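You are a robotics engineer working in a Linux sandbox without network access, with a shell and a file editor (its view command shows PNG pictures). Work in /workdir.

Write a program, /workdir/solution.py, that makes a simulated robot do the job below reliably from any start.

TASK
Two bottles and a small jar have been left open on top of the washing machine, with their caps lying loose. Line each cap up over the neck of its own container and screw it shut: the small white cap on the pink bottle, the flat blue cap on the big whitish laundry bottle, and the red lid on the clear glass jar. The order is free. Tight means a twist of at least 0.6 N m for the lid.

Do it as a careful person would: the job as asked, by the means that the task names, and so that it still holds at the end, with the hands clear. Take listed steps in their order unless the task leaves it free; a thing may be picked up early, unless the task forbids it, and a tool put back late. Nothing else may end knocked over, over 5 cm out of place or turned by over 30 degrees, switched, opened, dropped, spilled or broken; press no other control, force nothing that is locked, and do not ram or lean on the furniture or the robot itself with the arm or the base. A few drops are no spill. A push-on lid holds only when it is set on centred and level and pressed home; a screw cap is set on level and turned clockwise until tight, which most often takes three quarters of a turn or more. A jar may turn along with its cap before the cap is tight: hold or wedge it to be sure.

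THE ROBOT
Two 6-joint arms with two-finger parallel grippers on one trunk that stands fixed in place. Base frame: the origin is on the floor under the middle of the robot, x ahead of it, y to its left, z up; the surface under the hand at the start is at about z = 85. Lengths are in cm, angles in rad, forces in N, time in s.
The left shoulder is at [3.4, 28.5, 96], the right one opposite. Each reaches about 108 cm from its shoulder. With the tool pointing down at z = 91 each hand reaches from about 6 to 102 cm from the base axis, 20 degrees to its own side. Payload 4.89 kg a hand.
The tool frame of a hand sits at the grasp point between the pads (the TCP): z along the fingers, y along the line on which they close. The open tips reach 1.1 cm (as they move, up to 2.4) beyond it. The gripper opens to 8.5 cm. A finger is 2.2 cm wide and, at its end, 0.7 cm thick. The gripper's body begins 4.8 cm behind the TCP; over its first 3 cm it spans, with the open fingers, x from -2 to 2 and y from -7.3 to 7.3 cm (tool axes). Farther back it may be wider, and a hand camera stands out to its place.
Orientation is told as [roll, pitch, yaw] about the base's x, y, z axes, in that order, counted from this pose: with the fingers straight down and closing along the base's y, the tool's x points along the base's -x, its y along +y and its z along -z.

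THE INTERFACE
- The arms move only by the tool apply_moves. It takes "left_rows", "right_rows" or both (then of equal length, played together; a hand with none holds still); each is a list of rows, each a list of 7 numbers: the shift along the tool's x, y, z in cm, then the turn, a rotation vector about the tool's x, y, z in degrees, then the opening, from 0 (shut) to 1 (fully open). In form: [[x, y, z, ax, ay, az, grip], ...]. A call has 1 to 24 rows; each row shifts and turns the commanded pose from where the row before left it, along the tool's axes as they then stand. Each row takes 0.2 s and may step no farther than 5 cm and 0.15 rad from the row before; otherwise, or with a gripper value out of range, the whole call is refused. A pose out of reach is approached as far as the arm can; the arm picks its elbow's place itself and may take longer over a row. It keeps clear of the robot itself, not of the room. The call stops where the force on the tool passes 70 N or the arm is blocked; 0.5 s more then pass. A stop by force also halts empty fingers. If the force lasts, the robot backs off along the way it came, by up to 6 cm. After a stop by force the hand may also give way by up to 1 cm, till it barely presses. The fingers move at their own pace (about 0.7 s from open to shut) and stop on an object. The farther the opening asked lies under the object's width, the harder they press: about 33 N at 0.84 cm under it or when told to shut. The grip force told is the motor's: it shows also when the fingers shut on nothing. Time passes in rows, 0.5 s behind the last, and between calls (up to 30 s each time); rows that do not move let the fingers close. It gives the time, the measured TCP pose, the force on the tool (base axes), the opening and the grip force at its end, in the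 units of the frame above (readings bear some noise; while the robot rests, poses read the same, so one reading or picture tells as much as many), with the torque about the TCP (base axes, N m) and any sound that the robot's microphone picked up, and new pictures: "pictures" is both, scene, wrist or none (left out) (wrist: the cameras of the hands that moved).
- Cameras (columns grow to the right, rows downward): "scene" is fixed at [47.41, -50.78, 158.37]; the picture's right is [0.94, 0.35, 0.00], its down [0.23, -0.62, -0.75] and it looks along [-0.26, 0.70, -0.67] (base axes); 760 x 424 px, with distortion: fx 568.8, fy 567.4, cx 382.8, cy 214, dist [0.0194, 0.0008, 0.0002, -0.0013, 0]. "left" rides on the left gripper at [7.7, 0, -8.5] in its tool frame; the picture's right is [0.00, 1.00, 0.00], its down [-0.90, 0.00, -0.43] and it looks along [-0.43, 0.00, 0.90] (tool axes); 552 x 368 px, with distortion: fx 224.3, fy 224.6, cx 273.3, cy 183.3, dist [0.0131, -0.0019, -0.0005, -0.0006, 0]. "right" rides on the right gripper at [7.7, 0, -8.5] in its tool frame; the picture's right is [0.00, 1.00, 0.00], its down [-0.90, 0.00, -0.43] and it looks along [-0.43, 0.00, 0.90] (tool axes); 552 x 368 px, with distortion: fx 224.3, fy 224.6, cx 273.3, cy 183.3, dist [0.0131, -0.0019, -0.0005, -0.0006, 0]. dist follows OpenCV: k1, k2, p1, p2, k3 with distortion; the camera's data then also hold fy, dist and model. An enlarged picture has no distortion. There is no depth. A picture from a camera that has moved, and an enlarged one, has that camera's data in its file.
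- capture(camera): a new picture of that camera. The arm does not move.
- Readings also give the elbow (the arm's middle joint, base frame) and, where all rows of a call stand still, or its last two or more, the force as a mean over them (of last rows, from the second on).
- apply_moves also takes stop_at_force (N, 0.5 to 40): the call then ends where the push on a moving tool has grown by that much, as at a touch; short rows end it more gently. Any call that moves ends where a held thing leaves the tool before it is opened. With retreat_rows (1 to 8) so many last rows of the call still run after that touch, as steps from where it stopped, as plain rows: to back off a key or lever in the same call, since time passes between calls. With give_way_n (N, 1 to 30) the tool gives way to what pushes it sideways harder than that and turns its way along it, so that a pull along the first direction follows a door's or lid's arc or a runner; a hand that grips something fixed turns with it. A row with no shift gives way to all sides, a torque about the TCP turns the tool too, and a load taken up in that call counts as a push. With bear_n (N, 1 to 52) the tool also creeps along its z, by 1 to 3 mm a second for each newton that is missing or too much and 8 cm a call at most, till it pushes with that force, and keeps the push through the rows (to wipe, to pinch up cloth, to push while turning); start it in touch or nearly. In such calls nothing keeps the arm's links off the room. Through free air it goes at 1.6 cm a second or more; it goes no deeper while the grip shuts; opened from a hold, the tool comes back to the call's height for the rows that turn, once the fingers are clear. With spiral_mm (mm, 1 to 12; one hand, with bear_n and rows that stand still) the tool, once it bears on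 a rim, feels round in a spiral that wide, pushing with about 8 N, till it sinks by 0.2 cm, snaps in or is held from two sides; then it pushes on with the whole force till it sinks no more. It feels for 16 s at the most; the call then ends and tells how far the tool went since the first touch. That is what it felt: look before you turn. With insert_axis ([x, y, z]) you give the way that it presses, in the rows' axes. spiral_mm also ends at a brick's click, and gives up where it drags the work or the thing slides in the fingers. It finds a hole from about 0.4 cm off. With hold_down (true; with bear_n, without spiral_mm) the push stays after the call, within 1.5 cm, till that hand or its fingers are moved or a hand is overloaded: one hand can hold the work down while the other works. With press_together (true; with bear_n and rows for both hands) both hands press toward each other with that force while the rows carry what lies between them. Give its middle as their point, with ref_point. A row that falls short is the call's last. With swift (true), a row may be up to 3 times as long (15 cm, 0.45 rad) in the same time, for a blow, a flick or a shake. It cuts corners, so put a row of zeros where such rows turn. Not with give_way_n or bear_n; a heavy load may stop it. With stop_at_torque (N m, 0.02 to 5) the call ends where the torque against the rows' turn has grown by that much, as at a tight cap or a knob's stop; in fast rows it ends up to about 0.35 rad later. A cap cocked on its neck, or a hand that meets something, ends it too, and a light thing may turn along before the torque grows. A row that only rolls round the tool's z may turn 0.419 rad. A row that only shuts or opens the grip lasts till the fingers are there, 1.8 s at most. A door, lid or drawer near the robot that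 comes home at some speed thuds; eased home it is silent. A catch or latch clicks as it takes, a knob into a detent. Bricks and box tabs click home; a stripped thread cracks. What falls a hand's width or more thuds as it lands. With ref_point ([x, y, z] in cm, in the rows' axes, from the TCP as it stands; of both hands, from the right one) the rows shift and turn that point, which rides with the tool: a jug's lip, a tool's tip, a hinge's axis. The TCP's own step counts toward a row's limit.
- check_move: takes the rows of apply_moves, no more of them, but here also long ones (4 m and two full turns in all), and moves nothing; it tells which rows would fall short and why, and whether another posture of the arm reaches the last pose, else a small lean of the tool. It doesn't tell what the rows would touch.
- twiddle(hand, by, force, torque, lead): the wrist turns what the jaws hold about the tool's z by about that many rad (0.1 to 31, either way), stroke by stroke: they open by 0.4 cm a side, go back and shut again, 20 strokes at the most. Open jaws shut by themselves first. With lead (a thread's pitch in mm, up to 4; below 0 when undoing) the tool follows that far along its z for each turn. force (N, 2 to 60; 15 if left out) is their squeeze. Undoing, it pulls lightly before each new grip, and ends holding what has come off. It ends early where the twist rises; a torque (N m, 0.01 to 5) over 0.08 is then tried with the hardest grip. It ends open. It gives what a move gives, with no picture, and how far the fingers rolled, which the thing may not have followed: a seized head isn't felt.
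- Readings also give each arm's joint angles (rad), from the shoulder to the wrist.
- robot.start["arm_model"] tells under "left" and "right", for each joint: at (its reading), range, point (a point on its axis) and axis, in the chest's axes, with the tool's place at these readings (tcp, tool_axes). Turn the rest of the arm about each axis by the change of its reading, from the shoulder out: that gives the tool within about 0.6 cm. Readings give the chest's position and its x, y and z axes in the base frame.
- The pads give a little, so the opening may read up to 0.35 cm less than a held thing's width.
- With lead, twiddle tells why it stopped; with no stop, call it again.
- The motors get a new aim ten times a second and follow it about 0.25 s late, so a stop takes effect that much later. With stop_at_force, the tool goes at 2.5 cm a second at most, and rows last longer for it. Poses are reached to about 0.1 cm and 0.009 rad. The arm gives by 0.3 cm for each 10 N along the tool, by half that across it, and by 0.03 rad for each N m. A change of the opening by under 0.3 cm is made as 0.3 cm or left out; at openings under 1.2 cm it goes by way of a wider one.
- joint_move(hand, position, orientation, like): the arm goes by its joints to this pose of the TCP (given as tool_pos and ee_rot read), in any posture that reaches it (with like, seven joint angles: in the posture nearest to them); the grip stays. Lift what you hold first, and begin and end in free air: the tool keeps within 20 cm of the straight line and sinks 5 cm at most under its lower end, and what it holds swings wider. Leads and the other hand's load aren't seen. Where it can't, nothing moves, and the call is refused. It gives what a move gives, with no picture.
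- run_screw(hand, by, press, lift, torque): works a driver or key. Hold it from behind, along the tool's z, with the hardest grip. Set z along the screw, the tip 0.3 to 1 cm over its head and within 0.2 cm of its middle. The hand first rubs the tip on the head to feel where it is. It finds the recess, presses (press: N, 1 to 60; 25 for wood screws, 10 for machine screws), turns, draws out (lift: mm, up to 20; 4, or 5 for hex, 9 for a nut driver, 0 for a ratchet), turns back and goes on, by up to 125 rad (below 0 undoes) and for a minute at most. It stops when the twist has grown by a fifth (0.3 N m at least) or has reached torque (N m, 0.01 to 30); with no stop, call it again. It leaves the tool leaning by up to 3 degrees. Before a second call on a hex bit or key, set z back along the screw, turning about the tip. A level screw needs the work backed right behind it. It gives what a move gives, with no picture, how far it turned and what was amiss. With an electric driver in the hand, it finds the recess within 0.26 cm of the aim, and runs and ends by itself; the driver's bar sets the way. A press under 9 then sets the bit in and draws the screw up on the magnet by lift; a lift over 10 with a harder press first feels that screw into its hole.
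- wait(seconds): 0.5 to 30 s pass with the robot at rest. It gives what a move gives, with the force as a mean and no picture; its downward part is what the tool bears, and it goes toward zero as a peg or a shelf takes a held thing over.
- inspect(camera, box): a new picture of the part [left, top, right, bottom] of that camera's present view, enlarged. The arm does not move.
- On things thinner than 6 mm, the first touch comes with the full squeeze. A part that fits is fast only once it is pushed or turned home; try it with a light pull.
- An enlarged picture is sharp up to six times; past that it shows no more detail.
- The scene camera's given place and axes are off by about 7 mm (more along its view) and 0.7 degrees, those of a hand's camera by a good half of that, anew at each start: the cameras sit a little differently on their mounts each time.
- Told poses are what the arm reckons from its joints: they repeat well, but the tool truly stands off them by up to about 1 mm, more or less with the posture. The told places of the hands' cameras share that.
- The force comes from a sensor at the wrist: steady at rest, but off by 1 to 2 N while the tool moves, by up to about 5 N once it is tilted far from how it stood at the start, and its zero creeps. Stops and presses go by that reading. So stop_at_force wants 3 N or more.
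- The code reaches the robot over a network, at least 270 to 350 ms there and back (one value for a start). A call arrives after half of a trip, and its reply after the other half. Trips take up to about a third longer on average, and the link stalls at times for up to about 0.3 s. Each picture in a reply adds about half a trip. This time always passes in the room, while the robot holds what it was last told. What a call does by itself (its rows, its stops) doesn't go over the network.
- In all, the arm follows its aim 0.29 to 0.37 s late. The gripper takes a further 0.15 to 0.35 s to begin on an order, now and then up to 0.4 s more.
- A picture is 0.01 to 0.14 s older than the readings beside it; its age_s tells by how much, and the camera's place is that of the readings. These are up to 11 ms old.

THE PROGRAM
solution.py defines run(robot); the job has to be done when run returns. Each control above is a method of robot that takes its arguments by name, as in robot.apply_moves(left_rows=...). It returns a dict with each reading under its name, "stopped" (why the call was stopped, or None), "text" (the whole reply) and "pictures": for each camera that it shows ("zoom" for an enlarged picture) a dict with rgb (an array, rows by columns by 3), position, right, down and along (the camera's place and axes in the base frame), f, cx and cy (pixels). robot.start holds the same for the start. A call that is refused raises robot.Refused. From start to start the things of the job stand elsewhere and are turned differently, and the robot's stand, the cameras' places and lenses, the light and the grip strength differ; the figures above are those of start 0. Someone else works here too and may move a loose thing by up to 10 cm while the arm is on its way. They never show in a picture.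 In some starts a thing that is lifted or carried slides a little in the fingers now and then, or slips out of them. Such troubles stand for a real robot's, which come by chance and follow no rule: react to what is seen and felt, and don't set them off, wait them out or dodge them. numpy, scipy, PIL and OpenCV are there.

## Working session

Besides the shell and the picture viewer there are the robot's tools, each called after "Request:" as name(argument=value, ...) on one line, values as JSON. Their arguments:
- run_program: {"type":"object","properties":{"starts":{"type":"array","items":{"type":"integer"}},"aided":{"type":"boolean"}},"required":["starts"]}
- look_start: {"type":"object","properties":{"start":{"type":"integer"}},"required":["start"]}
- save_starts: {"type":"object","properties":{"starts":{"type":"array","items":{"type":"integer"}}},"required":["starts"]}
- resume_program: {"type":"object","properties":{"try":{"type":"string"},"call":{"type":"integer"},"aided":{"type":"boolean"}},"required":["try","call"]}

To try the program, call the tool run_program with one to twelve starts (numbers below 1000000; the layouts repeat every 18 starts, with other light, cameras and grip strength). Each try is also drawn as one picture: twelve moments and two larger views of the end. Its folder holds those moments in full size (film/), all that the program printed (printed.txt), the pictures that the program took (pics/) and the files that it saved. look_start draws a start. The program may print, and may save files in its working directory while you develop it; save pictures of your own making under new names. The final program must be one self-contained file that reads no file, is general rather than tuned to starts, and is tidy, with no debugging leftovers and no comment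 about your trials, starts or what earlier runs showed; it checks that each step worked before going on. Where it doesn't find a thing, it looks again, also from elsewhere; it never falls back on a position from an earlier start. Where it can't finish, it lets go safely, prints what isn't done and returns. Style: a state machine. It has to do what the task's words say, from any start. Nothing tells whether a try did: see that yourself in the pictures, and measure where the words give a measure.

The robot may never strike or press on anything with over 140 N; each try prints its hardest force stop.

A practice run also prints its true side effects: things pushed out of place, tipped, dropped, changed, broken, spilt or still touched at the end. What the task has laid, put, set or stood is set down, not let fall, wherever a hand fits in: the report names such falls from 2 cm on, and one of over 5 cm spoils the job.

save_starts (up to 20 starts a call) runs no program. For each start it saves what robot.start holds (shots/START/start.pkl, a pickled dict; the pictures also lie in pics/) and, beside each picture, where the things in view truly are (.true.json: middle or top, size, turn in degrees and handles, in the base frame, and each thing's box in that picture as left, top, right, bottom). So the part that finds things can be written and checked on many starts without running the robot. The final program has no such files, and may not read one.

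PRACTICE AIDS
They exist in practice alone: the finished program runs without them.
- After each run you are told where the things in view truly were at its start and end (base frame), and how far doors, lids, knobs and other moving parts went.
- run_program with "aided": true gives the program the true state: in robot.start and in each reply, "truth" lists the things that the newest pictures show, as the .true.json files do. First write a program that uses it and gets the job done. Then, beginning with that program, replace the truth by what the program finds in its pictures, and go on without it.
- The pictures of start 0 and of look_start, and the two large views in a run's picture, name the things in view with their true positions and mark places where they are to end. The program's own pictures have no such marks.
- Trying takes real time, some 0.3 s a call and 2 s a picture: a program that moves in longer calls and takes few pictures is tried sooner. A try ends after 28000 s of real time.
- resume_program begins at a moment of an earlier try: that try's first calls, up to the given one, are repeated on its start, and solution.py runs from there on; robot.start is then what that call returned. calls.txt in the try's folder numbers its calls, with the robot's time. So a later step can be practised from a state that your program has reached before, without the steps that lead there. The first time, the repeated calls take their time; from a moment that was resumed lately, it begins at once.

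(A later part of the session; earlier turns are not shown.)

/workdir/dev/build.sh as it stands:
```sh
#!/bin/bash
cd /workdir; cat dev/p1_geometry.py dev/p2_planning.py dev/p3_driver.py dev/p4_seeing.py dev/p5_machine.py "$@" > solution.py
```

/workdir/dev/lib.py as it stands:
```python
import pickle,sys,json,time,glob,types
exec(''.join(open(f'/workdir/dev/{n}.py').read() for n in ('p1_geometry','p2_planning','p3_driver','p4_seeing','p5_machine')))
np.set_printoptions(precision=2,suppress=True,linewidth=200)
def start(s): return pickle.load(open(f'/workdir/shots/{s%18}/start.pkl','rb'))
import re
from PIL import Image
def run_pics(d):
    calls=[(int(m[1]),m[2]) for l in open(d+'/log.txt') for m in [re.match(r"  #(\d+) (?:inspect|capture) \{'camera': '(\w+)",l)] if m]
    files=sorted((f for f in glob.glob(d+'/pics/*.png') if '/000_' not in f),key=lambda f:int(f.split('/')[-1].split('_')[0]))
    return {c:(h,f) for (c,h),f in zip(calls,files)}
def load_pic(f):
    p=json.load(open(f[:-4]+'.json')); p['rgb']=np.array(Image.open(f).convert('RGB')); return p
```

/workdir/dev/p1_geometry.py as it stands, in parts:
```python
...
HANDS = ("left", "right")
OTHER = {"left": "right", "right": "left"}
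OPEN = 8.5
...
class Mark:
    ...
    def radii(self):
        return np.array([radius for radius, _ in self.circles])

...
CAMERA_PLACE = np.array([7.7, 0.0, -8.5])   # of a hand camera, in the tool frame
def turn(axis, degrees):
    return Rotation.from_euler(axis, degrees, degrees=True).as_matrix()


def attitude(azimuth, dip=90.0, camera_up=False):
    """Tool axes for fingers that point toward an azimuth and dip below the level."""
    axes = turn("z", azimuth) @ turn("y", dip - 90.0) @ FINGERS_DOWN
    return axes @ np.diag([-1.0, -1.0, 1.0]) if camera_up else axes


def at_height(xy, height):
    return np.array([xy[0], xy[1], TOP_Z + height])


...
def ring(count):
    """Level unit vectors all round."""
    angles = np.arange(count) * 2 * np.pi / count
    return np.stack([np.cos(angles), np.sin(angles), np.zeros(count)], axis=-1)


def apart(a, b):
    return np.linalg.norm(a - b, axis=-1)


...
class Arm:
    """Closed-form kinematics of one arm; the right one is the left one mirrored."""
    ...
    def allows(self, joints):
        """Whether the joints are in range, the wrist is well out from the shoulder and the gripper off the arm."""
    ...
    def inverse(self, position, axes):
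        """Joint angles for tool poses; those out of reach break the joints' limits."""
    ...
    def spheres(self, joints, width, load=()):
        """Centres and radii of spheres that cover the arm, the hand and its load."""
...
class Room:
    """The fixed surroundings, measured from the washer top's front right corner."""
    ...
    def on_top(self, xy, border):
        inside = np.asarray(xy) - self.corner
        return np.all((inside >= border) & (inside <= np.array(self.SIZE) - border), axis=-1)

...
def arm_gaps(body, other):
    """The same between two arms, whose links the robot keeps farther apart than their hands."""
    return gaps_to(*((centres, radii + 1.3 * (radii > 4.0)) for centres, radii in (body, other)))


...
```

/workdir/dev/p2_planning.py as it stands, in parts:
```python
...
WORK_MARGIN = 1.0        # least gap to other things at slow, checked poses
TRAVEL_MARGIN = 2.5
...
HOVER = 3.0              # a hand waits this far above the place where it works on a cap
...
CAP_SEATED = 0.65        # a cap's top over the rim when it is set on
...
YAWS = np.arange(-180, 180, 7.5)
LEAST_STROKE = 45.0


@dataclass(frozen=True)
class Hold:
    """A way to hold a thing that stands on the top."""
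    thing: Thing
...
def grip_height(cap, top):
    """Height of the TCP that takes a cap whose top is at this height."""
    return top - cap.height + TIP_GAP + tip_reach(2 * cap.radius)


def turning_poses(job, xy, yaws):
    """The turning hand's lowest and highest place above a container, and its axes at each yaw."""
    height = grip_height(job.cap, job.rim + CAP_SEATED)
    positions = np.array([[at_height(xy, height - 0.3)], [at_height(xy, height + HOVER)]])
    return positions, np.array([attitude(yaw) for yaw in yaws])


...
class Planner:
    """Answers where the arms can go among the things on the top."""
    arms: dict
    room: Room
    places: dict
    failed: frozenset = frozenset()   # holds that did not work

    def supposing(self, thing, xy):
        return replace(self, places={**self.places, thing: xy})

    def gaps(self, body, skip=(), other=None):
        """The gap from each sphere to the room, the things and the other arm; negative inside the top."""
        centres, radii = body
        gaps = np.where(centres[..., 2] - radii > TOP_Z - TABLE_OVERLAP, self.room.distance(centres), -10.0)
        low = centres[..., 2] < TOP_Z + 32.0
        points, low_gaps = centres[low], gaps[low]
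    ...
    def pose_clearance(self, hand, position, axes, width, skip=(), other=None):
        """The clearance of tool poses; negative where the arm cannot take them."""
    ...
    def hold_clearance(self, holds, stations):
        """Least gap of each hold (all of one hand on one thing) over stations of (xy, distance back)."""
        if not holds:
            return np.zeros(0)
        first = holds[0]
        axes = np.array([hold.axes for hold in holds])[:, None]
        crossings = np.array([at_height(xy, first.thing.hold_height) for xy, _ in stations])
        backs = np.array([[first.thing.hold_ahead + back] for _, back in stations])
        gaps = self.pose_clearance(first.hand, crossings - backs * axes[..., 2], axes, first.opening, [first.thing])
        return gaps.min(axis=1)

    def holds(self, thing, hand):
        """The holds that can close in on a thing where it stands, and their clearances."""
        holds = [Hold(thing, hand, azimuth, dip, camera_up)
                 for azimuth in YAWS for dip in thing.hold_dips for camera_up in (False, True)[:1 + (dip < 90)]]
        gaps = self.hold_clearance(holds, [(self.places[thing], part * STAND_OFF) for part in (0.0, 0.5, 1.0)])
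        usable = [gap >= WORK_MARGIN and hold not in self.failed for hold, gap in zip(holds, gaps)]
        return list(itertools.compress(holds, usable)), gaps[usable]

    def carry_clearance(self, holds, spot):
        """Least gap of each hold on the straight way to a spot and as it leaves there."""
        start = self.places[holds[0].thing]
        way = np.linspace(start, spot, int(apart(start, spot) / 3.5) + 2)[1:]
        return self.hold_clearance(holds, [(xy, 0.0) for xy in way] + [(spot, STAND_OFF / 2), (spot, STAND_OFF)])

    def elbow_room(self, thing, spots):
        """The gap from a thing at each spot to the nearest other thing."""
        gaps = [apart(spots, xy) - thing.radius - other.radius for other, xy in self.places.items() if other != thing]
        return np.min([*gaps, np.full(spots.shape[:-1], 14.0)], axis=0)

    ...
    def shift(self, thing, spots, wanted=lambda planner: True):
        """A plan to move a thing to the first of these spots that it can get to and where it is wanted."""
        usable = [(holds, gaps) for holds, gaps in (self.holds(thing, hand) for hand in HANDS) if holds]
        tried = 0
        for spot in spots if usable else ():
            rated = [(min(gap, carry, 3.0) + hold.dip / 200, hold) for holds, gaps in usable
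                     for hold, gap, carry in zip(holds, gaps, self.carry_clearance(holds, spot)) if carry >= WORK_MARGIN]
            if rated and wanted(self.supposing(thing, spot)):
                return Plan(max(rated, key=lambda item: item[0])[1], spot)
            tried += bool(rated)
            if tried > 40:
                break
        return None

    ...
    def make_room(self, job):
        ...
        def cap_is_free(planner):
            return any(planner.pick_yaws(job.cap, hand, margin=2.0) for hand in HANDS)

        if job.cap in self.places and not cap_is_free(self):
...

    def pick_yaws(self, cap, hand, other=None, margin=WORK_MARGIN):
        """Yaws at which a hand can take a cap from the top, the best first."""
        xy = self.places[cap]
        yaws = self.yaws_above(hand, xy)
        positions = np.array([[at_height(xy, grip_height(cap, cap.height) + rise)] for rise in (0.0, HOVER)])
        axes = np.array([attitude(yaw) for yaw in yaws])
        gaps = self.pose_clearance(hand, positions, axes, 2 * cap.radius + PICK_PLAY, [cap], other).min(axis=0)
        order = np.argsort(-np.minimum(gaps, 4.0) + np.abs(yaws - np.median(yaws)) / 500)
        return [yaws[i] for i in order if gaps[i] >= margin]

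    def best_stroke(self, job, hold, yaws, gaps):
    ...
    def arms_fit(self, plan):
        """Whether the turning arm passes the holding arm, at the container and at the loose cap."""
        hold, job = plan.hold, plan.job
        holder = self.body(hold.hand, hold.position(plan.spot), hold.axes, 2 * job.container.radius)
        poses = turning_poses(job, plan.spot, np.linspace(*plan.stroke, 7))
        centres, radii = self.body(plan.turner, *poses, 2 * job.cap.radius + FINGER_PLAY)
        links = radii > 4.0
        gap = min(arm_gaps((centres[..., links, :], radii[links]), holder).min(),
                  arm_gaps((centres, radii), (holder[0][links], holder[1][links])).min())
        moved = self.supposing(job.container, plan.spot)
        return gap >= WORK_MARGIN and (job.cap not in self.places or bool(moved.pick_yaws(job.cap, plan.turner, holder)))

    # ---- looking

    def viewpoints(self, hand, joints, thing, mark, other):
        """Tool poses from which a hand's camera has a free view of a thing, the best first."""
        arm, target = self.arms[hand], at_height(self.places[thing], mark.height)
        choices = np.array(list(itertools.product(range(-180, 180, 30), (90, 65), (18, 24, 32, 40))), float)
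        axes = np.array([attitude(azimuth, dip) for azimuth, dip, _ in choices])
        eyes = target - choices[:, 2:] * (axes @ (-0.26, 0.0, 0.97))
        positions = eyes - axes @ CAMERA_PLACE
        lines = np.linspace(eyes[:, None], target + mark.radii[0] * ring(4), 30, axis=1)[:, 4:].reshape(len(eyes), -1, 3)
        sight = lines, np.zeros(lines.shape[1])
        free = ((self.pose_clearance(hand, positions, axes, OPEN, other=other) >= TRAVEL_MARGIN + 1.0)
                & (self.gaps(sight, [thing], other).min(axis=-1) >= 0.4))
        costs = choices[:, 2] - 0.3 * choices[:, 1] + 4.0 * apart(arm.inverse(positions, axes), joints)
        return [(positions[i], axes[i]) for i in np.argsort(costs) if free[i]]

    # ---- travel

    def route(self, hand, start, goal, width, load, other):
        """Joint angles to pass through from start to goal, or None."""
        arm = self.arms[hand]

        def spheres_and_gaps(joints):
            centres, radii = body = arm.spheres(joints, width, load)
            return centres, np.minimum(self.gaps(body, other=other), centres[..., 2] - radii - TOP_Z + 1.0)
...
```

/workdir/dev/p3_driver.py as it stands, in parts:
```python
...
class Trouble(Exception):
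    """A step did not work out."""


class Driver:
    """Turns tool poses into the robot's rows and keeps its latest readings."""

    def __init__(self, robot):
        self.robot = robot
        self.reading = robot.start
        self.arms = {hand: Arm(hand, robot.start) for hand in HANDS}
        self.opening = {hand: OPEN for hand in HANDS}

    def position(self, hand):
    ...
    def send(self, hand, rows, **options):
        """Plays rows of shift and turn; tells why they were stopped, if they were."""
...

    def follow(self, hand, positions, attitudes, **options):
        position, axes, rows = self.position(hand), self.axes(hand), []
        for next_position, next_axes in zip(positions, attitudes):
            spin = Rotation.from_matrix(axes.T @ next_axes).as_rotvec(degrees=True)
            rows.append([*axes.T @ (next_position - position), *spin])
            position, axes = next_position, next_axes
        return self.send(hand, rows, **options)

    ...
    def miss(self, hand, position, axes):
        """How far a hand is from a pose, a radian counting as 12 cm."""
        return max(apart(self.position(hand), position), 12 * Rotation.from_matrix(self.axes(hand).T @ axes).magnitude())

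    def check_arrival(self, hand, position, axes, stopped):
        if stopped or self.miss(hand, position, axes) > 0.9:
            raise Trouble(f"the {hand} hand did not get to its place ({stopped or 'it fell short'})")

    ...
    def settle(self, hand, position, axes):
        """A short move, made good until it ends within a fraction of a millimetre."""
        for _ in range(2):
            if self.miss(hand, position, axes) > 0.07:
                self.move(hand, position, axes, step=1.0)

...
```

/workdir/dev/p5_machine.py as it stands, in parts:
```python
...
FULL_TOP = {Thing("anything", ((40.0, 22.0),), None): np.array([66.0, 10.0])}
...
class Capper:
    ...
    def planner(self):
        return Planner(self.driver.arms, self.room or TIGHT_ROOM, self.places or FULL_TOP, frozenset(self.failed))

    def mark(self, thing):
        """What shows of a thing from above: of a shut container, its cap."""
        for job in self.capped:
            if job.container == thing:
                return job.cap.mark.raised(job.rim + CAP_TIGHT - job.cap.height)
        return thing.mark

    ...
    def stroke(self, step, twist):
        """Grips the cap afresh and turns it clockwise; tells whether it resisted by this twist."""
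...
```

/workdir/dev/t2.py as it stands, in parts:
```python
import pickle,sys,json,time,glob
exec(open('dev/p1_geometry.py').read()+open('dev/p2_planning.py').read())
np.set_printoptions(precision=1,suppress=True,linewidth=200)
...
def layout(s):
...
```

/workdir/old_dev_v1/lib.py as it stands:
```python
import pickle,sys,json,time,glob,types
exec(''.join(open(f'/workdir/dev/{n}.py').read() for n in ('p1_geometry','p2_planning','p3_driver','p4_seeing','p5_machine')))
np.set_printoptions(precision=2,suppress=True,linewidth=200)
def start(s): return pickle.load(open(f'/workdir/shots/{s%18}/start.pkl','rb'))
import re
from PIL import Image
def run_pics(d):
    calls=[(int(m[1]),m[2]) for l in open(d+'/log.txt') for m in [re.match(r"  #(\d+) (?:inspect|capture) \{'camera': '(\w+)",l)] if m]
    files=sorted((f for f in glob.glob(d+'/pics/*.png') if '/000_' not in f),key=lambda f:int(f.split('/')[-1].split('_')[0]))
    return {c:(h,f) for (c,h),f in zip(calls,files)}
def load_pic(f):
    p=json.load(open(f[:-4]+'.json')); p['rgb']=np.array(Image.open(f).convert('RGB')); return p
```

View /workdir/start0/pics/000_scene.png

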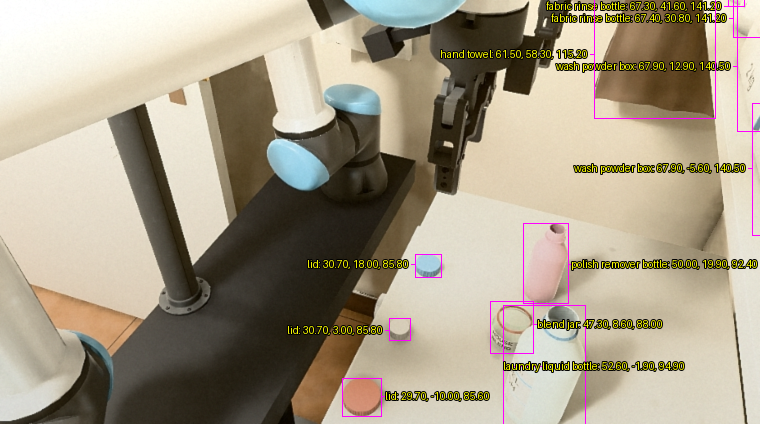

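```bash
cd /workdir; grep -n -A42 "^SET_ON" runs/011_start4/log.txt | cut -c1-230 | head -60; grep -n -B3 -A8 "left the tool" runs/011_start1/log.txt | cut -c1-260 | head -40
```

```text
166:SET_ON
167-  #96 t=128.8 r n=4  p=[37.93, 1.92, 96.96] yaw=8 F=[-0.5, -0.7, -0.1] T=[0.11, -0.07, -0.02] w=3.13
168-     truth white [37.9, 1.9, 95.2] yaw -91.0 tilt 0
169-  #97 t=134.6 r n=24  p=[45.31, 12.04, 103.56] yaw=-179 F=[-0.6, -1.2, -0.5] T=[0.17, -0.08, -0.01] w=3.13
170-     truth white [45.3, 12.0, 101.8] yaw 83.0 tilt 0
171-  #98 t=136.3 r n=4  p=[46.18, 13.62, 104.51] yaw=-150 F=[0.6, -1.1, -0.7] T=[0.15, 0.06, 0.0] w=3.13
172-     truth white [46.2, 13.6, 102.7] yaw 112.0 tilt 0
173-  #99 t=138.1 r n=4  p=[46.24, 22.54, 104.43] yaw=-150 F=[0.1, -1.5, 0.8] T=[0.22, -0.02, -0.02] w=3.13
174-     truth pink [46.4, 22.6, 92.4] yaw 28.0 tilt 0
175-     truth white [46.2, 22.6, 102.6] yaw 112.0 tilt 0
176-  #100 inspect {'camera': 'right', 'box': [204, 152, 339, 288]}
177-     find r=1.55 h=18.37 guess=[46.24 22.54] -> [45.98 22.39] cover=0.94 scale=1.031 ok
178-  #101 t=140.2 r n=2  p=[46.44, 22.68, 103.0] yaw=-150 F=[0.3, -1.2, 0.6] T=[0.19, 0.03, -0.01] w=3.13
179-     truth white [46.5, 22.7, 101.2] yaw 112.0 tilt 0
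180-  #102 t=141.3 r n=1  p=[46.53, 22.64, 103.08] yaw=-150 F=[0.3, -1.3, 0.0] T=[0.19, 0.03, -0.01] w=3.13
181-  #103 t=143.2 r n=8 {'stop_at_force': 4} p=[46.49, 22.56, 102.38] yaw=-150 F=[0.5, -0.5, 2.0] T=[0.13, 0.04, 0.01] w=3.13 STOP stopped in row 5 (right hand): the force on the tool changed by as muc
182-     truth white [46.5, 22.6, 100.6] yaw 112.0 tilt 0
183-  #104 t=161.4 r n=3 {'bear_n': 10, 'spiral_mm': 6} p=[46.21, 22.62, 101.47] yaw=-151 F=[1.7, -1.4, 7.0] T=[0.11, -0.16, -0.04] w=3.13 ['the right tool went since the first touch: [-0.24, 0.04, 0.01]']
184-     truth white [46.2, 22.6, 99.7] yaw 111.0 tilt 0
185-RUN_DOWN
186-  #105 t=163.4 r n=1  p=[46.24, 22.59, 101.47] yaw=-151 F=[-0.1, -0.4, 0.4] T=[0.05, -0.02, 0.0] w=4.44
187-  #106 t=164.6 r n=1  p=[46.13, 22.51, 101.05] yaw=-150 F=[-0.4, 0.3, 0.6] T=[-0.04, -0.07, 0.0] w=4.44
188-  #107 t=165.8 r n=1  p=[46.21, 22.48, 101.39] yaw=-150 F=[0.0, -0.3, 0.4] T=[0.05, 0.0, 0.0] w=4.44
189-  #108 t=168.3 r n=1  p=[46.2, 22.49, 101.4] yaw=-150 F=[-0.2, 0.3, 0.3] T=[0.05, 0.01, 0.0] w=3.13
190-  #109 t=174.1 r n=24 {'bear_n': 8, 'stop_at_torque': 0.25} p=[46.35, 22.51, 101.21] yaw=30 F=[2.8, 1.2, 8.7] T=[0.19, -0.26, 0.02] w=3.13
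191-     truth white [46.3, 22.4, 99.5] yaw -69.0 tilt 0
192-   turned 180
193-RUN_DOWN
194-  #110 t=176.5 r n=1  p=[46.36, 22.55, 101.22] yaw=30 F=[-0.5, -0.9, -0.4] T=[0.14, -0.07, 0.0] w=4.44
195-     truth white [46.3, 22.6, 99.5] yaw -69.0 tilt 1
196-  #111 t=182.3 r n=24  p=[46.1, 22.31, 100.67] yaw=-158 F=[0.2, -1.3, 0.5] T=[0.17, 0.02, -0.01] w=4.44
197-  #112 t=183.5 r n=1  p=[46.09, 22.33, 100.67] yaw=-150 F=[-0.9, -0.7, 0.5] T=[0.09, -0.12, 0.0] w=4.44
198-  #113 t=184.7 r n=1  p=[46.15, 22.5, 101.28] yaw=-150 F=[-0.4, -0.3, -0.7] T=[0.05, -0.08, 0.0] w=4.44
199-  #114 t=185.9 r n=1  p=[46.25, 22.39, 101.24] yaw=-150 F=[-0.2, -0.6, 0.4] T=[0.09, -0.04, 0.0] w=4.44
200-  #115 t=188.2 r n=1  p=[46.23, 22.43, 101.27] yaw=-150 F=[-0.4, 0.8, 0.1] T=[0.23, 0.07, 0.01] w=3.13
201-  #116 t=191.5 r n=24 {'bear_n': 8, 'stop_at_torque': 0.25} p=[46.25, 22.58, 101.2] yaw=128 F=[-0.5, 0.1, -0.3] T=[0.34, -0.05, -0.33] w=3.13 STOP stopped in row 13 (right hand): the torque grew by the amount asked; t
202-   turned 262
203-TIGHTEN
204-  #117 t=193.1 r n=1  p=[46.26, 22.58, 101.2] yaw=129 F=[-0.1, -1.1, 0.2] T=[0.17, -0.02, -0.01] w=4.44
205-  #118 t=196.3 r n=11  p=[46.24, 22.49, 101.15] yaw=-150 F=[0.0, -1.4, -0.1] T=[0.22, -0.01, -0.01] w=4.44
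206-  #119 t=197.9 r n=1  p=[46.25, 22.47, 101.15] yaw=-150 F=[0.0, -1.7, 0.0] T=[0.09, -0.09, 0.0] w=3.13
207-  #120 t=201.1 r n=24 {'bear_n': 8, 'stop_at_torque': 0.78} p=[46.19, 22.44, 101.13] yaw=-166 F=[0.7, -1.1, 0.2] T=[0.11, 0.02, -0.04] w=3.13 STOP stopped in row 7 (right hand): the torque grew by the amount asked; th
208-     truth pink [46.2, 22.4, 92.4] yaw 22.0 tilt 0
367-  #215 t=348.1 r n=4  p=[37.88, 5.94, 90.63] yaw=45 F=[0.0, -0.2, -0.2] T=[0.03, -0.02, 0.02] w=3.12
368-     truth white [37.9, 6.0, 88.9] yaw -90.0 tilt 1
369-SET_ON
370:  #216 t=352.3 r n=24  p=[38.5, 12.74, 100.39] yaw=167 F=[-0.1, 0.4, 0.0] T=[-0.03, -0.03, 0.0] w=0.76 STOP stopped in row 18 (right hand): the held thing left the tool; the comm ['heard: thud']
371:  !! Trouble('the right hand did not get to its place (stopped in row 18 (right hand): the held thing left the tool; the commanded pose is now the measured one)')
372-RECOVER
373-  #217 t=353.9 l n=1  p=[46.27, 28.52, 92.98] yaw=15 F=[1.0, 2.2, -0.7] T=[-0.07, -0.02, -0.28] w=8.08
374-  #218 t=356.3 l n=7  p=[39.02, 26.6, 95.77] yaw=15 F=[1.8, 1.8, -1.2] T=[0.0, -0.03, -0.22] w=8.08
375-  #219 t=361.3 r n=20  p=[27.96, -25.95, 123.98] yaw=35 F=[-0.4, 0.2, -1.0] T=[0.01, -0.12, -0.05] w=0.0
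376-  #220 t=363.4 r n=1  p=[27.99, -25.95, 124.0] yaw=35 F=[-0.3, 0.5, -0.8] T=[-0.02, -0.11, -0.05] w=8.48
377-  #221 t=366.3 l n=13  p=[40.48, 32.47, 116.75] yaw=16 F=[1.7, 2.0, -1.0] T=[-0.04, -0.02, -0.25] w=8.08 STOP stopped in row 10 (left hand): the arm was blocked; the commanded pose ['the left upper arm leant on something, up to 93 N', 'stops so far: 1']
378-  !! Trouble('the left hand did not get to its place (stopped in row 10 (left hand): the arm was blocked; the commanded pose is now the measured one)')
379-RECOVER
```

```bash
cd /workdir; cat > v/meet.py <<'E'
exec(open('dev/lib.py').read())
st=start(0); A={h:Arm(h,st) for h in HANDS}
P=Planner(A,Room(np.array([28.5,-18]),5.0),FULL_TOP)
rng=np.random.default_rng(0); res=[]
ref={'left':A['left'].inverse(np.array([40,10,110.]),attitude(0)),'right':A['right'].inverse(np.array([40,-5,110.]),attitude(0))}
for k in range(20000):
    H=np.array([2*rng.integers(16,26),2*rng.integers(-5,10),2*rng.integers(56,62)],float); az=15*rng.integers(-11,-1); dip=15*rng.integers(-2,3); roll=90*rng.integers(-1,3); sg=rng.choice([-90,90])
    L=attitude(az,dip)@turn('z',roll); R=L@turn('x',180)@turn('z',sg)
    B={};J={};ok=True
    for h,a in (('left',L),('right',R)):
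        pos=np.array([H-1.7*a[:,2],H-8*a[:,2]]); J[h]=A[h].inverse(pos,a)
        if not A[h].allows(J[h]).all(): ok=False;break
        if P.pose_clearance(h,pos,a[None],6.).min()<2.6: ok=False;break
        B[h]=A[h].spheres(J[h][0],6.)
    if not ok: continue
    l=B['left'][1]>4
    gap=min(arm_gaps((B['left'][0][l],B['left'][1][l]),B['right']).min(),arm_gaps(B['left'],(B['right'][0][l],B['right'][1][l])).min())
    if gap<3: continue
    sing=min(min(J[h][:,4].min(),np.pi-J[h][:,4].max()) for h in HANDS)
    d=sum(np.abs(J[h][0]-ref[h])[:5].sum()+0.3*abs(J[h][0][5]) for h in HANDS)
    res.append((d-3*min(sing,.8)+0.1*H[2],H,az,dip,roll,sg,round(sing,2),round(gap,1),J['left'][0],J['right'][0]))
res.sort(key=lambda r:r[0]); print(len(res))
for r in res[:12]: print(*r)
E
python3 v/meet.py
```

```text
2
18.714038683639696 [ 32.   0. 120.] -120 0 90 90 0.37 13.4 [0.15 0.08 1.71 0.21 0.37 1.57] [ 0.38 -0.2   2.55  3.92  0.9  -0.  ]
18.9352039265355 [ 32.   0. 122.] -120 0 180 -90 0.37 13.4 [0.15 0.07 1.67 0.16 0.37 0.  ] [ 0.38 -0.26  2.52  3.84  0.9   1.57]
```

```bash
cd /workdir; cat > v/meet.py <<'E'
exec(open('dev/lib.py').read())
st=start(0); A={h:Arm(h,st) for h in HANDS}
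print(A['left'].low,A['left'].high,A['left'].base,A['left'].tool)
P=Planner(A,Room(np.array([28.5,-18]),5.0),FULL_TOP)
rng=np.random.default_rng(0); res=[]
ref={'left':A['left'].inverse(np.array([40,10,110.]),attitude(0)),'right':A['right'].inverse(np.array([40,-5,110.]),attitude(0))}
import collections; why=collections.Counter()
for k in range(40000):
    H=np.array([2*rng.integers(12,26),2*rng.integers(-8,12),2*rng.integers(56,66)],float); az=15*rng.integers(-12,12); dip=15*rng.integers(-4,5); roll=45*rng.integers(-3,5); sg=rng.choice([-90,90])
    L=attitude(az,dip)@turn('z',roll); R=L@turn('x',180)@turn('z',sg)
    B={};J={};ok=True
    for h,a in (('left',L),('right',R)):
        pos=np.array([H-1.7*a[:,2],H-7*a[:,2]]); J[h]=A[h].inverse(pos,a)
        if not A[h].allows(J[h]).all(): ok=False;why[h+'allow']+=1;break
    for h,a in (('left',L),('right',R)) if ok else ():
        pos=np.array([H-1.7*a[:,2],H-7*a[:,2]])
        if P.pose_clearance(h,pos,a[None],6.).min()<2.6: ok=False;why[h+'clear']+=1;break
        B[h]=A[h].spheres(J[h][0],6.)
    if not ok: continue
    l=B['left'][1]>4
    gap=min(arm_gaps((B['left'][0][l],B['left'][1][l]),B['right']).min(),arm_gaps(B['left'],(B['right'][0][l],B['right'][1][l])).min())
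    if gap<3: why['gap']+=1;continue
    sing=min(min(J[h][:,4].min(),np.pi-J[h][:,4].max()) for h in HANDS)
    d=sum(np.abs(J[h][0]-ref[h])[:5].sum()+0.3*abs(J[h][0][5]) for h in HANDS)
    res.append((round(d-3*min(sing,.8)+0.1*H[2],1),H,az,dip,roll,sg,round(sing,2),round(gap,1),J['left'][0],J['right'][0]))
res.sort(key=lambda r:r[0]); print(len(res),why)
for r in res[:16]: print(*r)
E
python3 v/meet.py
```

```text
[-2.89 -1.58  0.35 -1.07  0.3  -2.97] [2.89 1.87 2.78 4.68 2.84 2.97] [ 5.99 42.   95.99] 24.21214
36 Counter({'leftallow': 22777, 'rightallow': 8421, 'leftclear': 8034, 'rightclear': 732})
17.2 [ 44. -16. 128.] -90 45 -135 90 0.8 13.4 [0.56 0.13 1.35 1.97 0.93 1.51] [-0.15  0.37  1.87 -0.75  0.8  -0.57]
17.3 [ 34. -16. 128.] -105 45 -90 -90 0.79 13.4 [0.63 0.04 1.41 1.8  0.85 0.5 ] [-0.23  0.1   2.3  -0.77  0.79  1.53]
17.5 [ 38. -16. 128.] -90 45 0 90 0.8 13.4 [ 0.63  0.03  1.46  2.03  0.96 -0.77] [-0.18  0.25  2.04 -0.67  0.8  -2.88]
17.6 [ 26. -16. 128.] -45 0 90 -90 0.94 10.9 [ 1.18  0.09  2.02  3.69  1.97 -1.57] [-0.15 -0.06  1.64  0.01  0.94  0.  ]
17.6 [ 26.  -2. 120.] -135 15 180 -90 0.54 13.4 [ 0.31 -0.    1.66  0.61  0.54  0.47] [0.83 0.06 2.6  4.49 1.61 1.56]
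17.8 [ 26.   2. 120.] -135 15 -45 -90 0.61 13.4 [ 0.22 -0.04  1.69  0.54  0.61 -1.97] [ 0.95  0.15  2.49  4.47  1.73 -0.83]
17.8 [ 42. -16. 120.] -105 30 -90 90 0.53 13.4 [0.47 0.14 1.65 2.13 0.56 0.4 ] [-0.31  0.26  2.14 -0.65  0.53 -1.47]
17.8 [ 40. -14. 130.] -90 45 45 90 0.79 13.4 [ 0.57  0.03  1.41  1.93  0.93 -1.62] [-0.11  0.28  1.95 -0.8   0.79  2.51]
17.9 [ 26.   2. 122.] -135 15 -135 90 0.61 13.4 [ 0.22 -0.05  1.64  0.49  0.61 -0.4 ] [ 0.95  0.09  2.47  4.39  1.73 -2.4 ]
17.9 [ 24.   2. 124.] -135 15 135 90 0.6 13.4 [ 0.23 -0.09  1.63  0.44  0.6   1.18] [ 1.02  0.03  2.45  4.32  1.8  -0.85]
17.9 [ 26.   6. 126.] -135 15 180 90 0.7 13.4 [ 0.13 -0.08  1.56  0.32  0.7   0.32] [ 1.04  0.08  2.32  4.23  1.81 -1.64]
17.9 [ 32.   2. 116.] -120 0 -135 -90 0.42 13.4 [ 0.1   0.08  1.81  0.32  0.42 -0.79] [ 0.47 -0.01  2.56  4.12  0.99  0.79]
18.0 [ 24.   0. 124.] -135 15 135 90 0.56 13.4 [ 0.28 -0.07  1.61  0.48  0.56  1.22] [ 0.97 -0.03  2.51  4.31  1.75 -0.83]
18.1 [ 26.   0. 120.] -45 -15 -45 -90 0.57 13.4 [0.89 0.11 2.54 4.49 1.68 0.76] [ 0.27 -0.02  1.67  0.57  0.57  2.78]
18.3 [ 24.   6. 130.] -135 -15 135 -90 0.7 13.4 [ 0.13  0.07  1.65 -0.26  0.7   0.46] [ 1.1  -0.33  2.13  3.1   1.88  2.44]
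18.4 [ 26.   2. 128.] -135 0 180 -90 0.58 13.4 [0.21 0.06 1.52 0.01 0.58 0.  ] [ 0.96 -0.3   2.36  3.64  1.74  1.57]
```

```bash
cd /workdir; python3 - <<'E'
import re
p='dev/p2_planning.py'; s=open(p).read()

s=s.replace('''LEAST_STROKE = 45.0
''','''LEAST_STROKE = 45.0

# The hands' axes as they face each other, with their jaws crosswise, to hand a cap over.
FACING = {"left": attitude(-97.0, 40.0) @ turn("z", -100.0)}
FACING["right"] = FACING["left"] @ turn("x", 180.0) @ turn("z", 90.0)
''')

s=s.replace('''def turning_poses(job, xy, yaws):''','''def peek_position(job, xy, axes):
    """Where the turning hand waits beside a neck, so that its camera sees past the cap that it holds."""
    height = grip_height(job.cap, job.rim + CAP_SEATED) + HOVER
    return at_height(xy, height) - (job.cap.radius + 1.3) * axes[..., 0]


def turning_poses(job, xy, yaws):''')

s=s.replace('''    places: dict
    failed: frozenset = frozenset()   # holds that did not work
''','''    places: dict
    parked: dict                      # each arm's body while it waits
    failed: frozenset = frozenset()   # holds that did not work
''')

s=s.replace('''        gaps = self.pose_clearance(first.hand, crossings - backs * axes[..., 2], axes, first.opening, [first.thing])
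        return gaps.min(axis=1)
''','''        return self.pose_clearance(first.hand, crossings - backs * axes[..., 2], axes, first.opening,
                                   [first.thing], self.parked[OTHER[first.hand]]).min(axis=1)
''')

s=s.replace('''            rated = [(min(gap, carry, 3.0) + hold.dip / 200, hold) for holds, gaps in usable
                     for hold, gap, carry in zip(holds, gaps, self.carry_clearance(holds, spot)) if carry >= WORK_MARGIN]
''','''            rated = [(min(gap, 3.0) + hold.dip / 200, hold) for holds, gaps in usable
                     for hold, gap in zip(holds, np.minimum(gaps, self.carry_clearance(holds, spot)))
                     if gap >= WORK_MARGIN]
''')

s=s.replace('''            return any(planner.pick_yaws(job.cap, hand, margin=2.0) for hand in HANDS)
''','''            return any(planner.pick_yaws(job.cap, hand, self.parked[OTHER[hand]], 2.0) for hand in HANDS)
''')

s=s.replace('''    def pick_yaws(self, cap, hand, other=None, margin=WORK_MARGIN):
        """Yaws at which a hand can take a cap from the top, the best first."""''','''    def pick_yaws(self, cap, hand, other=None, margin=WORK_MARGIN, liked=None):
        """Yaws at which a hand can take a cap from the top, the roomiest near the liked one first."""''')
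s=s.replace('''        order = np.argsort(-np.minimum(gaps, 4.0) + np.abs(yaws - np.median(yaws)) / 500)
        return [yaws[i] for i in order if gaps[i] >= margin]
''','''        order = np.argsort(np.abs(yaws - (np.median(yaws) if liked is None else liked)) / 150 - np.minimum(gaps, 3.0))
        return [yaws[i] for i in order if gaps[i] >= margin]

    def resting_pose(self, cap, hand, other, near):
        """The nearest roomy spot where a hand can set a cap down, and its yaw there."""
        spots = np.array([near + distance * way[:2] for distance in range(0, 40, 4) for way in ring(12)])
        for spot in spots[self.room.on_top(spots, 6.0) & (self.elbow_room(cap, spots) >= 4.0)]:
            for yaw in self.supposing(cap, spot).pick_yaws(cap, hand, other, TRAVEL_MARGIN):
                return spot, yaw
        return None

    def meeting_point(self):
        """The lowest point at which the hands can face each other."""
        for z, y, x in itertools.product(range(102, 132, 4), (0, -8, -16), (44, 38)):
            point = np.array([x, y, z], float)
            if all(self.pose_clearance(hand, point - np.outer((1.7, 7.0), axes[:, 2]), axes, OPEN,
                                       other=self.parked[OTHER[hand]] if hand == "right" else None).min() >= TRAVEL_MARGIN
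                   for hand, axes in FACING.items()):
                return point
        return None

    def setting_yaw(self, plan, other, liked):
        """The yaw within the stroke at which to bring the cap: the roomiest near the liked one."""
        job, yaws = plan.job, np.arange(plan.stroke[1], plan.stroke[0] + 1.0, 7.5)
        axes = np.array([attitude(yaw) for yaw in yaws])
        gaps = self.pose_clearance(plan.turner, peek_position(job, self.places[job.container], axes), axes,
                                   2 * job.cap.radius, [job.container], other)
        return yaws[np.argmax(np.minimum(gaps, 2.5) - np.abs(yaws - liked) / 150)]
''')
s=s.replace('''        moved = self.supposing(job.container, plan.spot)
        return gap >= WORK_MARGIN and (job.cap not in self.places or bool(moved.pick_yaws(job.cap, plan.turner, holder)))
''','''        moved = self.supposing(job.container, plan.spot)
        return gap >= WORK_MARGIN and (job.cap not in self.places or moved.pick_yaws(job.cap, plan.turner, holder))
''')

old=s[s.index("    def viewpoints("):s.index("    # ---- travel")]
new='''    def viewpoints(self, hand, joints, thing, mark, other, keep_off):
        """Tool poses from which a hand's camera sees a thing past the other arm, the best first."""
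        arm, target = self.arms[hand], at_height(self.places[thing], mark.height)
        choices = np.array(list(itertools.product(range(-180, 180, 30), (90, 70, 50), (18, 25, 33, 42))), float)
        axes = np.array([attitude(azimuth, dip) for azimuth, dip, _ in choices])
        eyes = target - choices[:, 2:] * (axes @ (-0.26, 0.0, 0.97))
        positions = eyes - axes @ CAMERA_PLACE
        lines = np.linspace(eyes[:, None], target + mark.radii[0] * ring(4), 30, axis=1)[:, 4:]
        lines = lines.reshape(len(eyes), -1, 3)
        free = ((self.pose_clearance(hand, positions, axes, OPEN, other=keep_off) >= TRAVEL_MARGIN + 0.5)
                & (self.gaps((lines, np.zeros(lines.shape[1])), [thing], other).min(axis=-1) >= 0.2))
        costs = choices[:, 2] - 0.3 * choices[:, 1] + 4.0 * apart(arm.inverse(positions, axes), joints)
        return [(positions[i], axes[i]) for i in np.argsort(costs) if free[i]]

'''
s=s.replace(old,new)
open(p,'w').write(s)

p='dev/p3_driver.py'; s=open(p).read()
s=s.replace('''    """A step did not work out."""

''','''    """A step did not work out."""


class Mishap(Trouble):
    """A thing was moved or has slipped, which is no fault of the plan."""

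''')
s=s.replace('''        self.opening = {hand: OPEN for hand in HANDS}
''','''        self.opening = dict.fromkeys(HANDS, OPEN)
        self.sunk = dict.fromkeys(HANDS, 0.0)   # how far a hand's aim lies beyond it after pressing
''')
s=s.replace('''    def follow(self, hand, positions, attitudes, **options):
        position, axes, rows = self.position(hand), self.axes(hand), []
''','''    def press(self, hand, rows, force, **options):
        """Plays rows while the hand presses along its fingers."""
        stopped = self.send(hand, rows, bear_n=force, **options)
        self.sunk[hand] = 0.0 if stopped else 0.05 * force
        return stopped

    def follow(self, hand, positions, attitudes, **options):
        axes, rows = self.axes(hand), []
        position, self.sunk[hand] = self.position(hand) + self.sunk[hand] * axes[:, 2], 0.0
''')
s=s.replace('''        return max(apart(self.position(hand), position), 12 * Rotation.from_matrix(self.axes(hand).T @ axes).magnitude())
''','''        angle = Rotation.from_matrix(self.axes(hand).T @ axes).magnitude()
        return max(apart(self.position(hand), position), 12 * angle)
''')
s=s.replace('''        if stopped or self.miss(hand, position, axes) > 0.9:
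''','''        if stopped and "left the tool" in stopped:
            raise Mishap(f"what the {hand} hand held has slipped out")
        if stopped or self.miss(hand, position, axes) > 0.9:
''')
s=s.replace('''        """A short move, made good until it ends within a fraction of a millimetre."""
        for _ in range(2):
            if self.miss(hand, position, axes) > 0.07:
''','''        """A short move, made good once if it ends more than a millimetre off."""
        for _ in range(2):
            if self.miss(hand, position, axes) > 0.1:
''')
open(p,'w').write(s)
E
cat > v/meet2.py <<'E'
exec(open('dev/lib.py').read())
exec('NM='+open('dev/t2.py').read().split('NM=')[1].split("if __name__")[0])
st=start(0); A={h:Arm(h,st) for h in HANDS}
PARK={'left':((40,26,128),-60,85),'right':((36,-30,122),35,70)}
PJ={h:A[h].inverse(np.array(p,float),attitude(az,d)) for h,(p,az,d) in PARK.items()}
PB={h:A[h].spheres(PJ[h],8.5) for h in HANDS}
for s in range(18):
    L,c=layout(s); P=Planner(A,Room(c),L,PB)
    for z,y,x in itertools.product(range(102, 132, 4), (0, -8, -16), (44, 38)):
        H=np.array([x,y,z],float)
        if all(P.pose_clearance(h,H-np.outer((1.7,7.),a[:,2]),a,OPEN).min()>=2.5 for h,a in FACING.items()): break
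    else: print(s,'none'); continue
    J={h:A[h].inverse(H-np.outer((1.7,7.),a[:,2]),a) for h,a in FACING.items()}
    o=[]
    for g in HANDS:
        t=OTHER[g]
        r1=P.route(g,PJ[g],J[g][0],4.4,[],PB[t]); r2=P.route(t,PJ[t],J[t][1],6.4,[],A[g].spheres(J[g][0],4.4)); r3=P.route(g,J[g][1],PJ[g],6.4,[],A[t].spheres(J[t][0],4.4))
        o+=[round(float(arm_gaps(A[g].spheres(J[g][0],4.4),PB[t]).min()),1),[None if r is None else len(r) for r in (r1,r2,r3)]]
    print(s,H,J['left'][0],J['right'][0],o)
E
python3 v/meet2.py
```

```text
0 [ 38.   0. 114.] [ 0.24 -0.22  2.01  1.92  0.71  0.36] [ 0.28  0.69  2.01 -0.87  0.79 -1.98] [23.9, [2, 2, 2], 25.4, [2, 2, 2]]
1 [ 38.   0. 114.] [ 0.24 -0.22  2.01  1.92  0.71  0.36] [ 0.28  0.69  2.01 -0.87  0.79 -1.98] [23.9, [2, 2, 2], 25.4, [2, 2, 2]]
2 [ 44.   0. 114.] [ 0.21 -0.09  1.89  1.9   0.7   0.31] [ 0.24  0.75  1.85 -0.93  0.77 -1.92] [25.4, [2, 2, 2], 25.8, [2, 2, 2]]
3 [ 44.   0. 114.] [ 0.21 -0.09  1.89  1.9   0.7   0.31] [ 0.24  0.75  1.85 -0.93  0.77 -1.92] [25.4, [2, 2, 2], 25.8, [2, 2, 2]]
4 [ 44.   0. 114.] [ 0.21 -0.09  1.89  1.9   0.7   0.31] [ 0.24  0.75  1.85 -0.93  0.77 -1.92] [25.4, [2, 2, 2], 25.8, [2, 2, 2]]
5 [ 44.   0. 114.] [ 0.21 -0.09  1.89  1.9   0.7   0.31] [ 0.24  0.75  1.85 -0.93  0.77 -1.92] [25.4, [2, 2, 2], 25.8, [2, 2, 2]]
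6 [ 44.   0. 114.] [ 0.21 -0.09  1.89  1.9   0.7   0.31] [ 0.24  0.75  1.85 -0.93  0.77 -1.92] [25.4, [2, 2, 2], 25.8, [2, 2, 2]]
7 [ 44.   0. 114.] [ 0.21 -0.09  1.89  1.9   0.7   0.31] [ 0.24  0.75  1.85 -0.93  0.77 -1.92] [25.4, [2, 2, 2], 25.8, [2, 2, 2]]
8 [ 44.  -8. 114.] [0.37 0.03 1.81 2.14 0.74 0.56] [ 0.03  0.66  1.95 -0.7   0.71 -1.62] [18.5, [2, 2, 2], 32.8, [2, 2, 2]]
9 [ 44.  -8. 114.] [0.37 0.03 1.81 2.14 0.74 0.56] [ 0.03  0.66  1.95 -0.7   0.71 -1.62] [18.5, [2, 2, 2], 32.8, [2, 2, 2]]
10 [ 38.   0. 114.] [ 0.24 -0.22  2.01  1.92  0.71  0.36] [ 0.28  0.69  2.01 -0.87  0.79 -1.98] [23.9, [2, 2, 2], 25.4, [2, 2, 2]]
11 [ 38.  -8. 114.] [ 0.43 -0.07  1.93  2.2   0.75  0.63] [ 0.03  0.59  2.13 -0.6   0.71 -1.63] [16.3, [2, 2, 2], 32.5, [2, 2, 2]]
12 [ 44.   0. 114.] [ 0.21 -0.09  1.89  1.9   0.7   0.31] [ 0.24  0.75  1.85 -0.93  0.77 -1.92] [25.4, [2, 2, 2], 25.8, [2, 2, 2]]
13 [ 38.  -8. 114.] [ 0.43 -0.07  1.93  2.2   0.75  0.63] [ 0.03  0.59  2.13 -0.6   0.71 -1.63] [16.3, [2, 2, 2], 32.5, [2, 2, 2]]
14 [ 44.   0. 114.] [ 0.21 -0.09  1.89  1.9   0.7   0.31] [ 0.24  0.75  1.85 -0.93  0.77 -1.92] [25.4, [2, 2, 2], 25.8, [2, 2, 2]]
15 [ 44.  -8. 114.] [0.37 0.03 1.81 2.14 0.74 0.56] [ 0.03  0.66  1.95 -0.7   0.71 -1.62] [18.5, [2, 2, 2], 32.8, [2, 2, 2]]
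16 [ 38.   0. 114.] [ 0.24 -0.22  2.01  1.92  0.71  0.36] [ 0.28  0.69  2.01 -0.87  0.79 -1.98] [23.9, [2, 2, 2], 25.4, [3, 2, 2]]
17 [ 44.  -8. 114.] [0.37 0.03 1.81 2.14 0.74 0.56] [ 0.03  0.66  1.95 -0.7   0.71 -1.62] [18.5, [2, 2, 2], 32.8, [2, 2, 2]]
```

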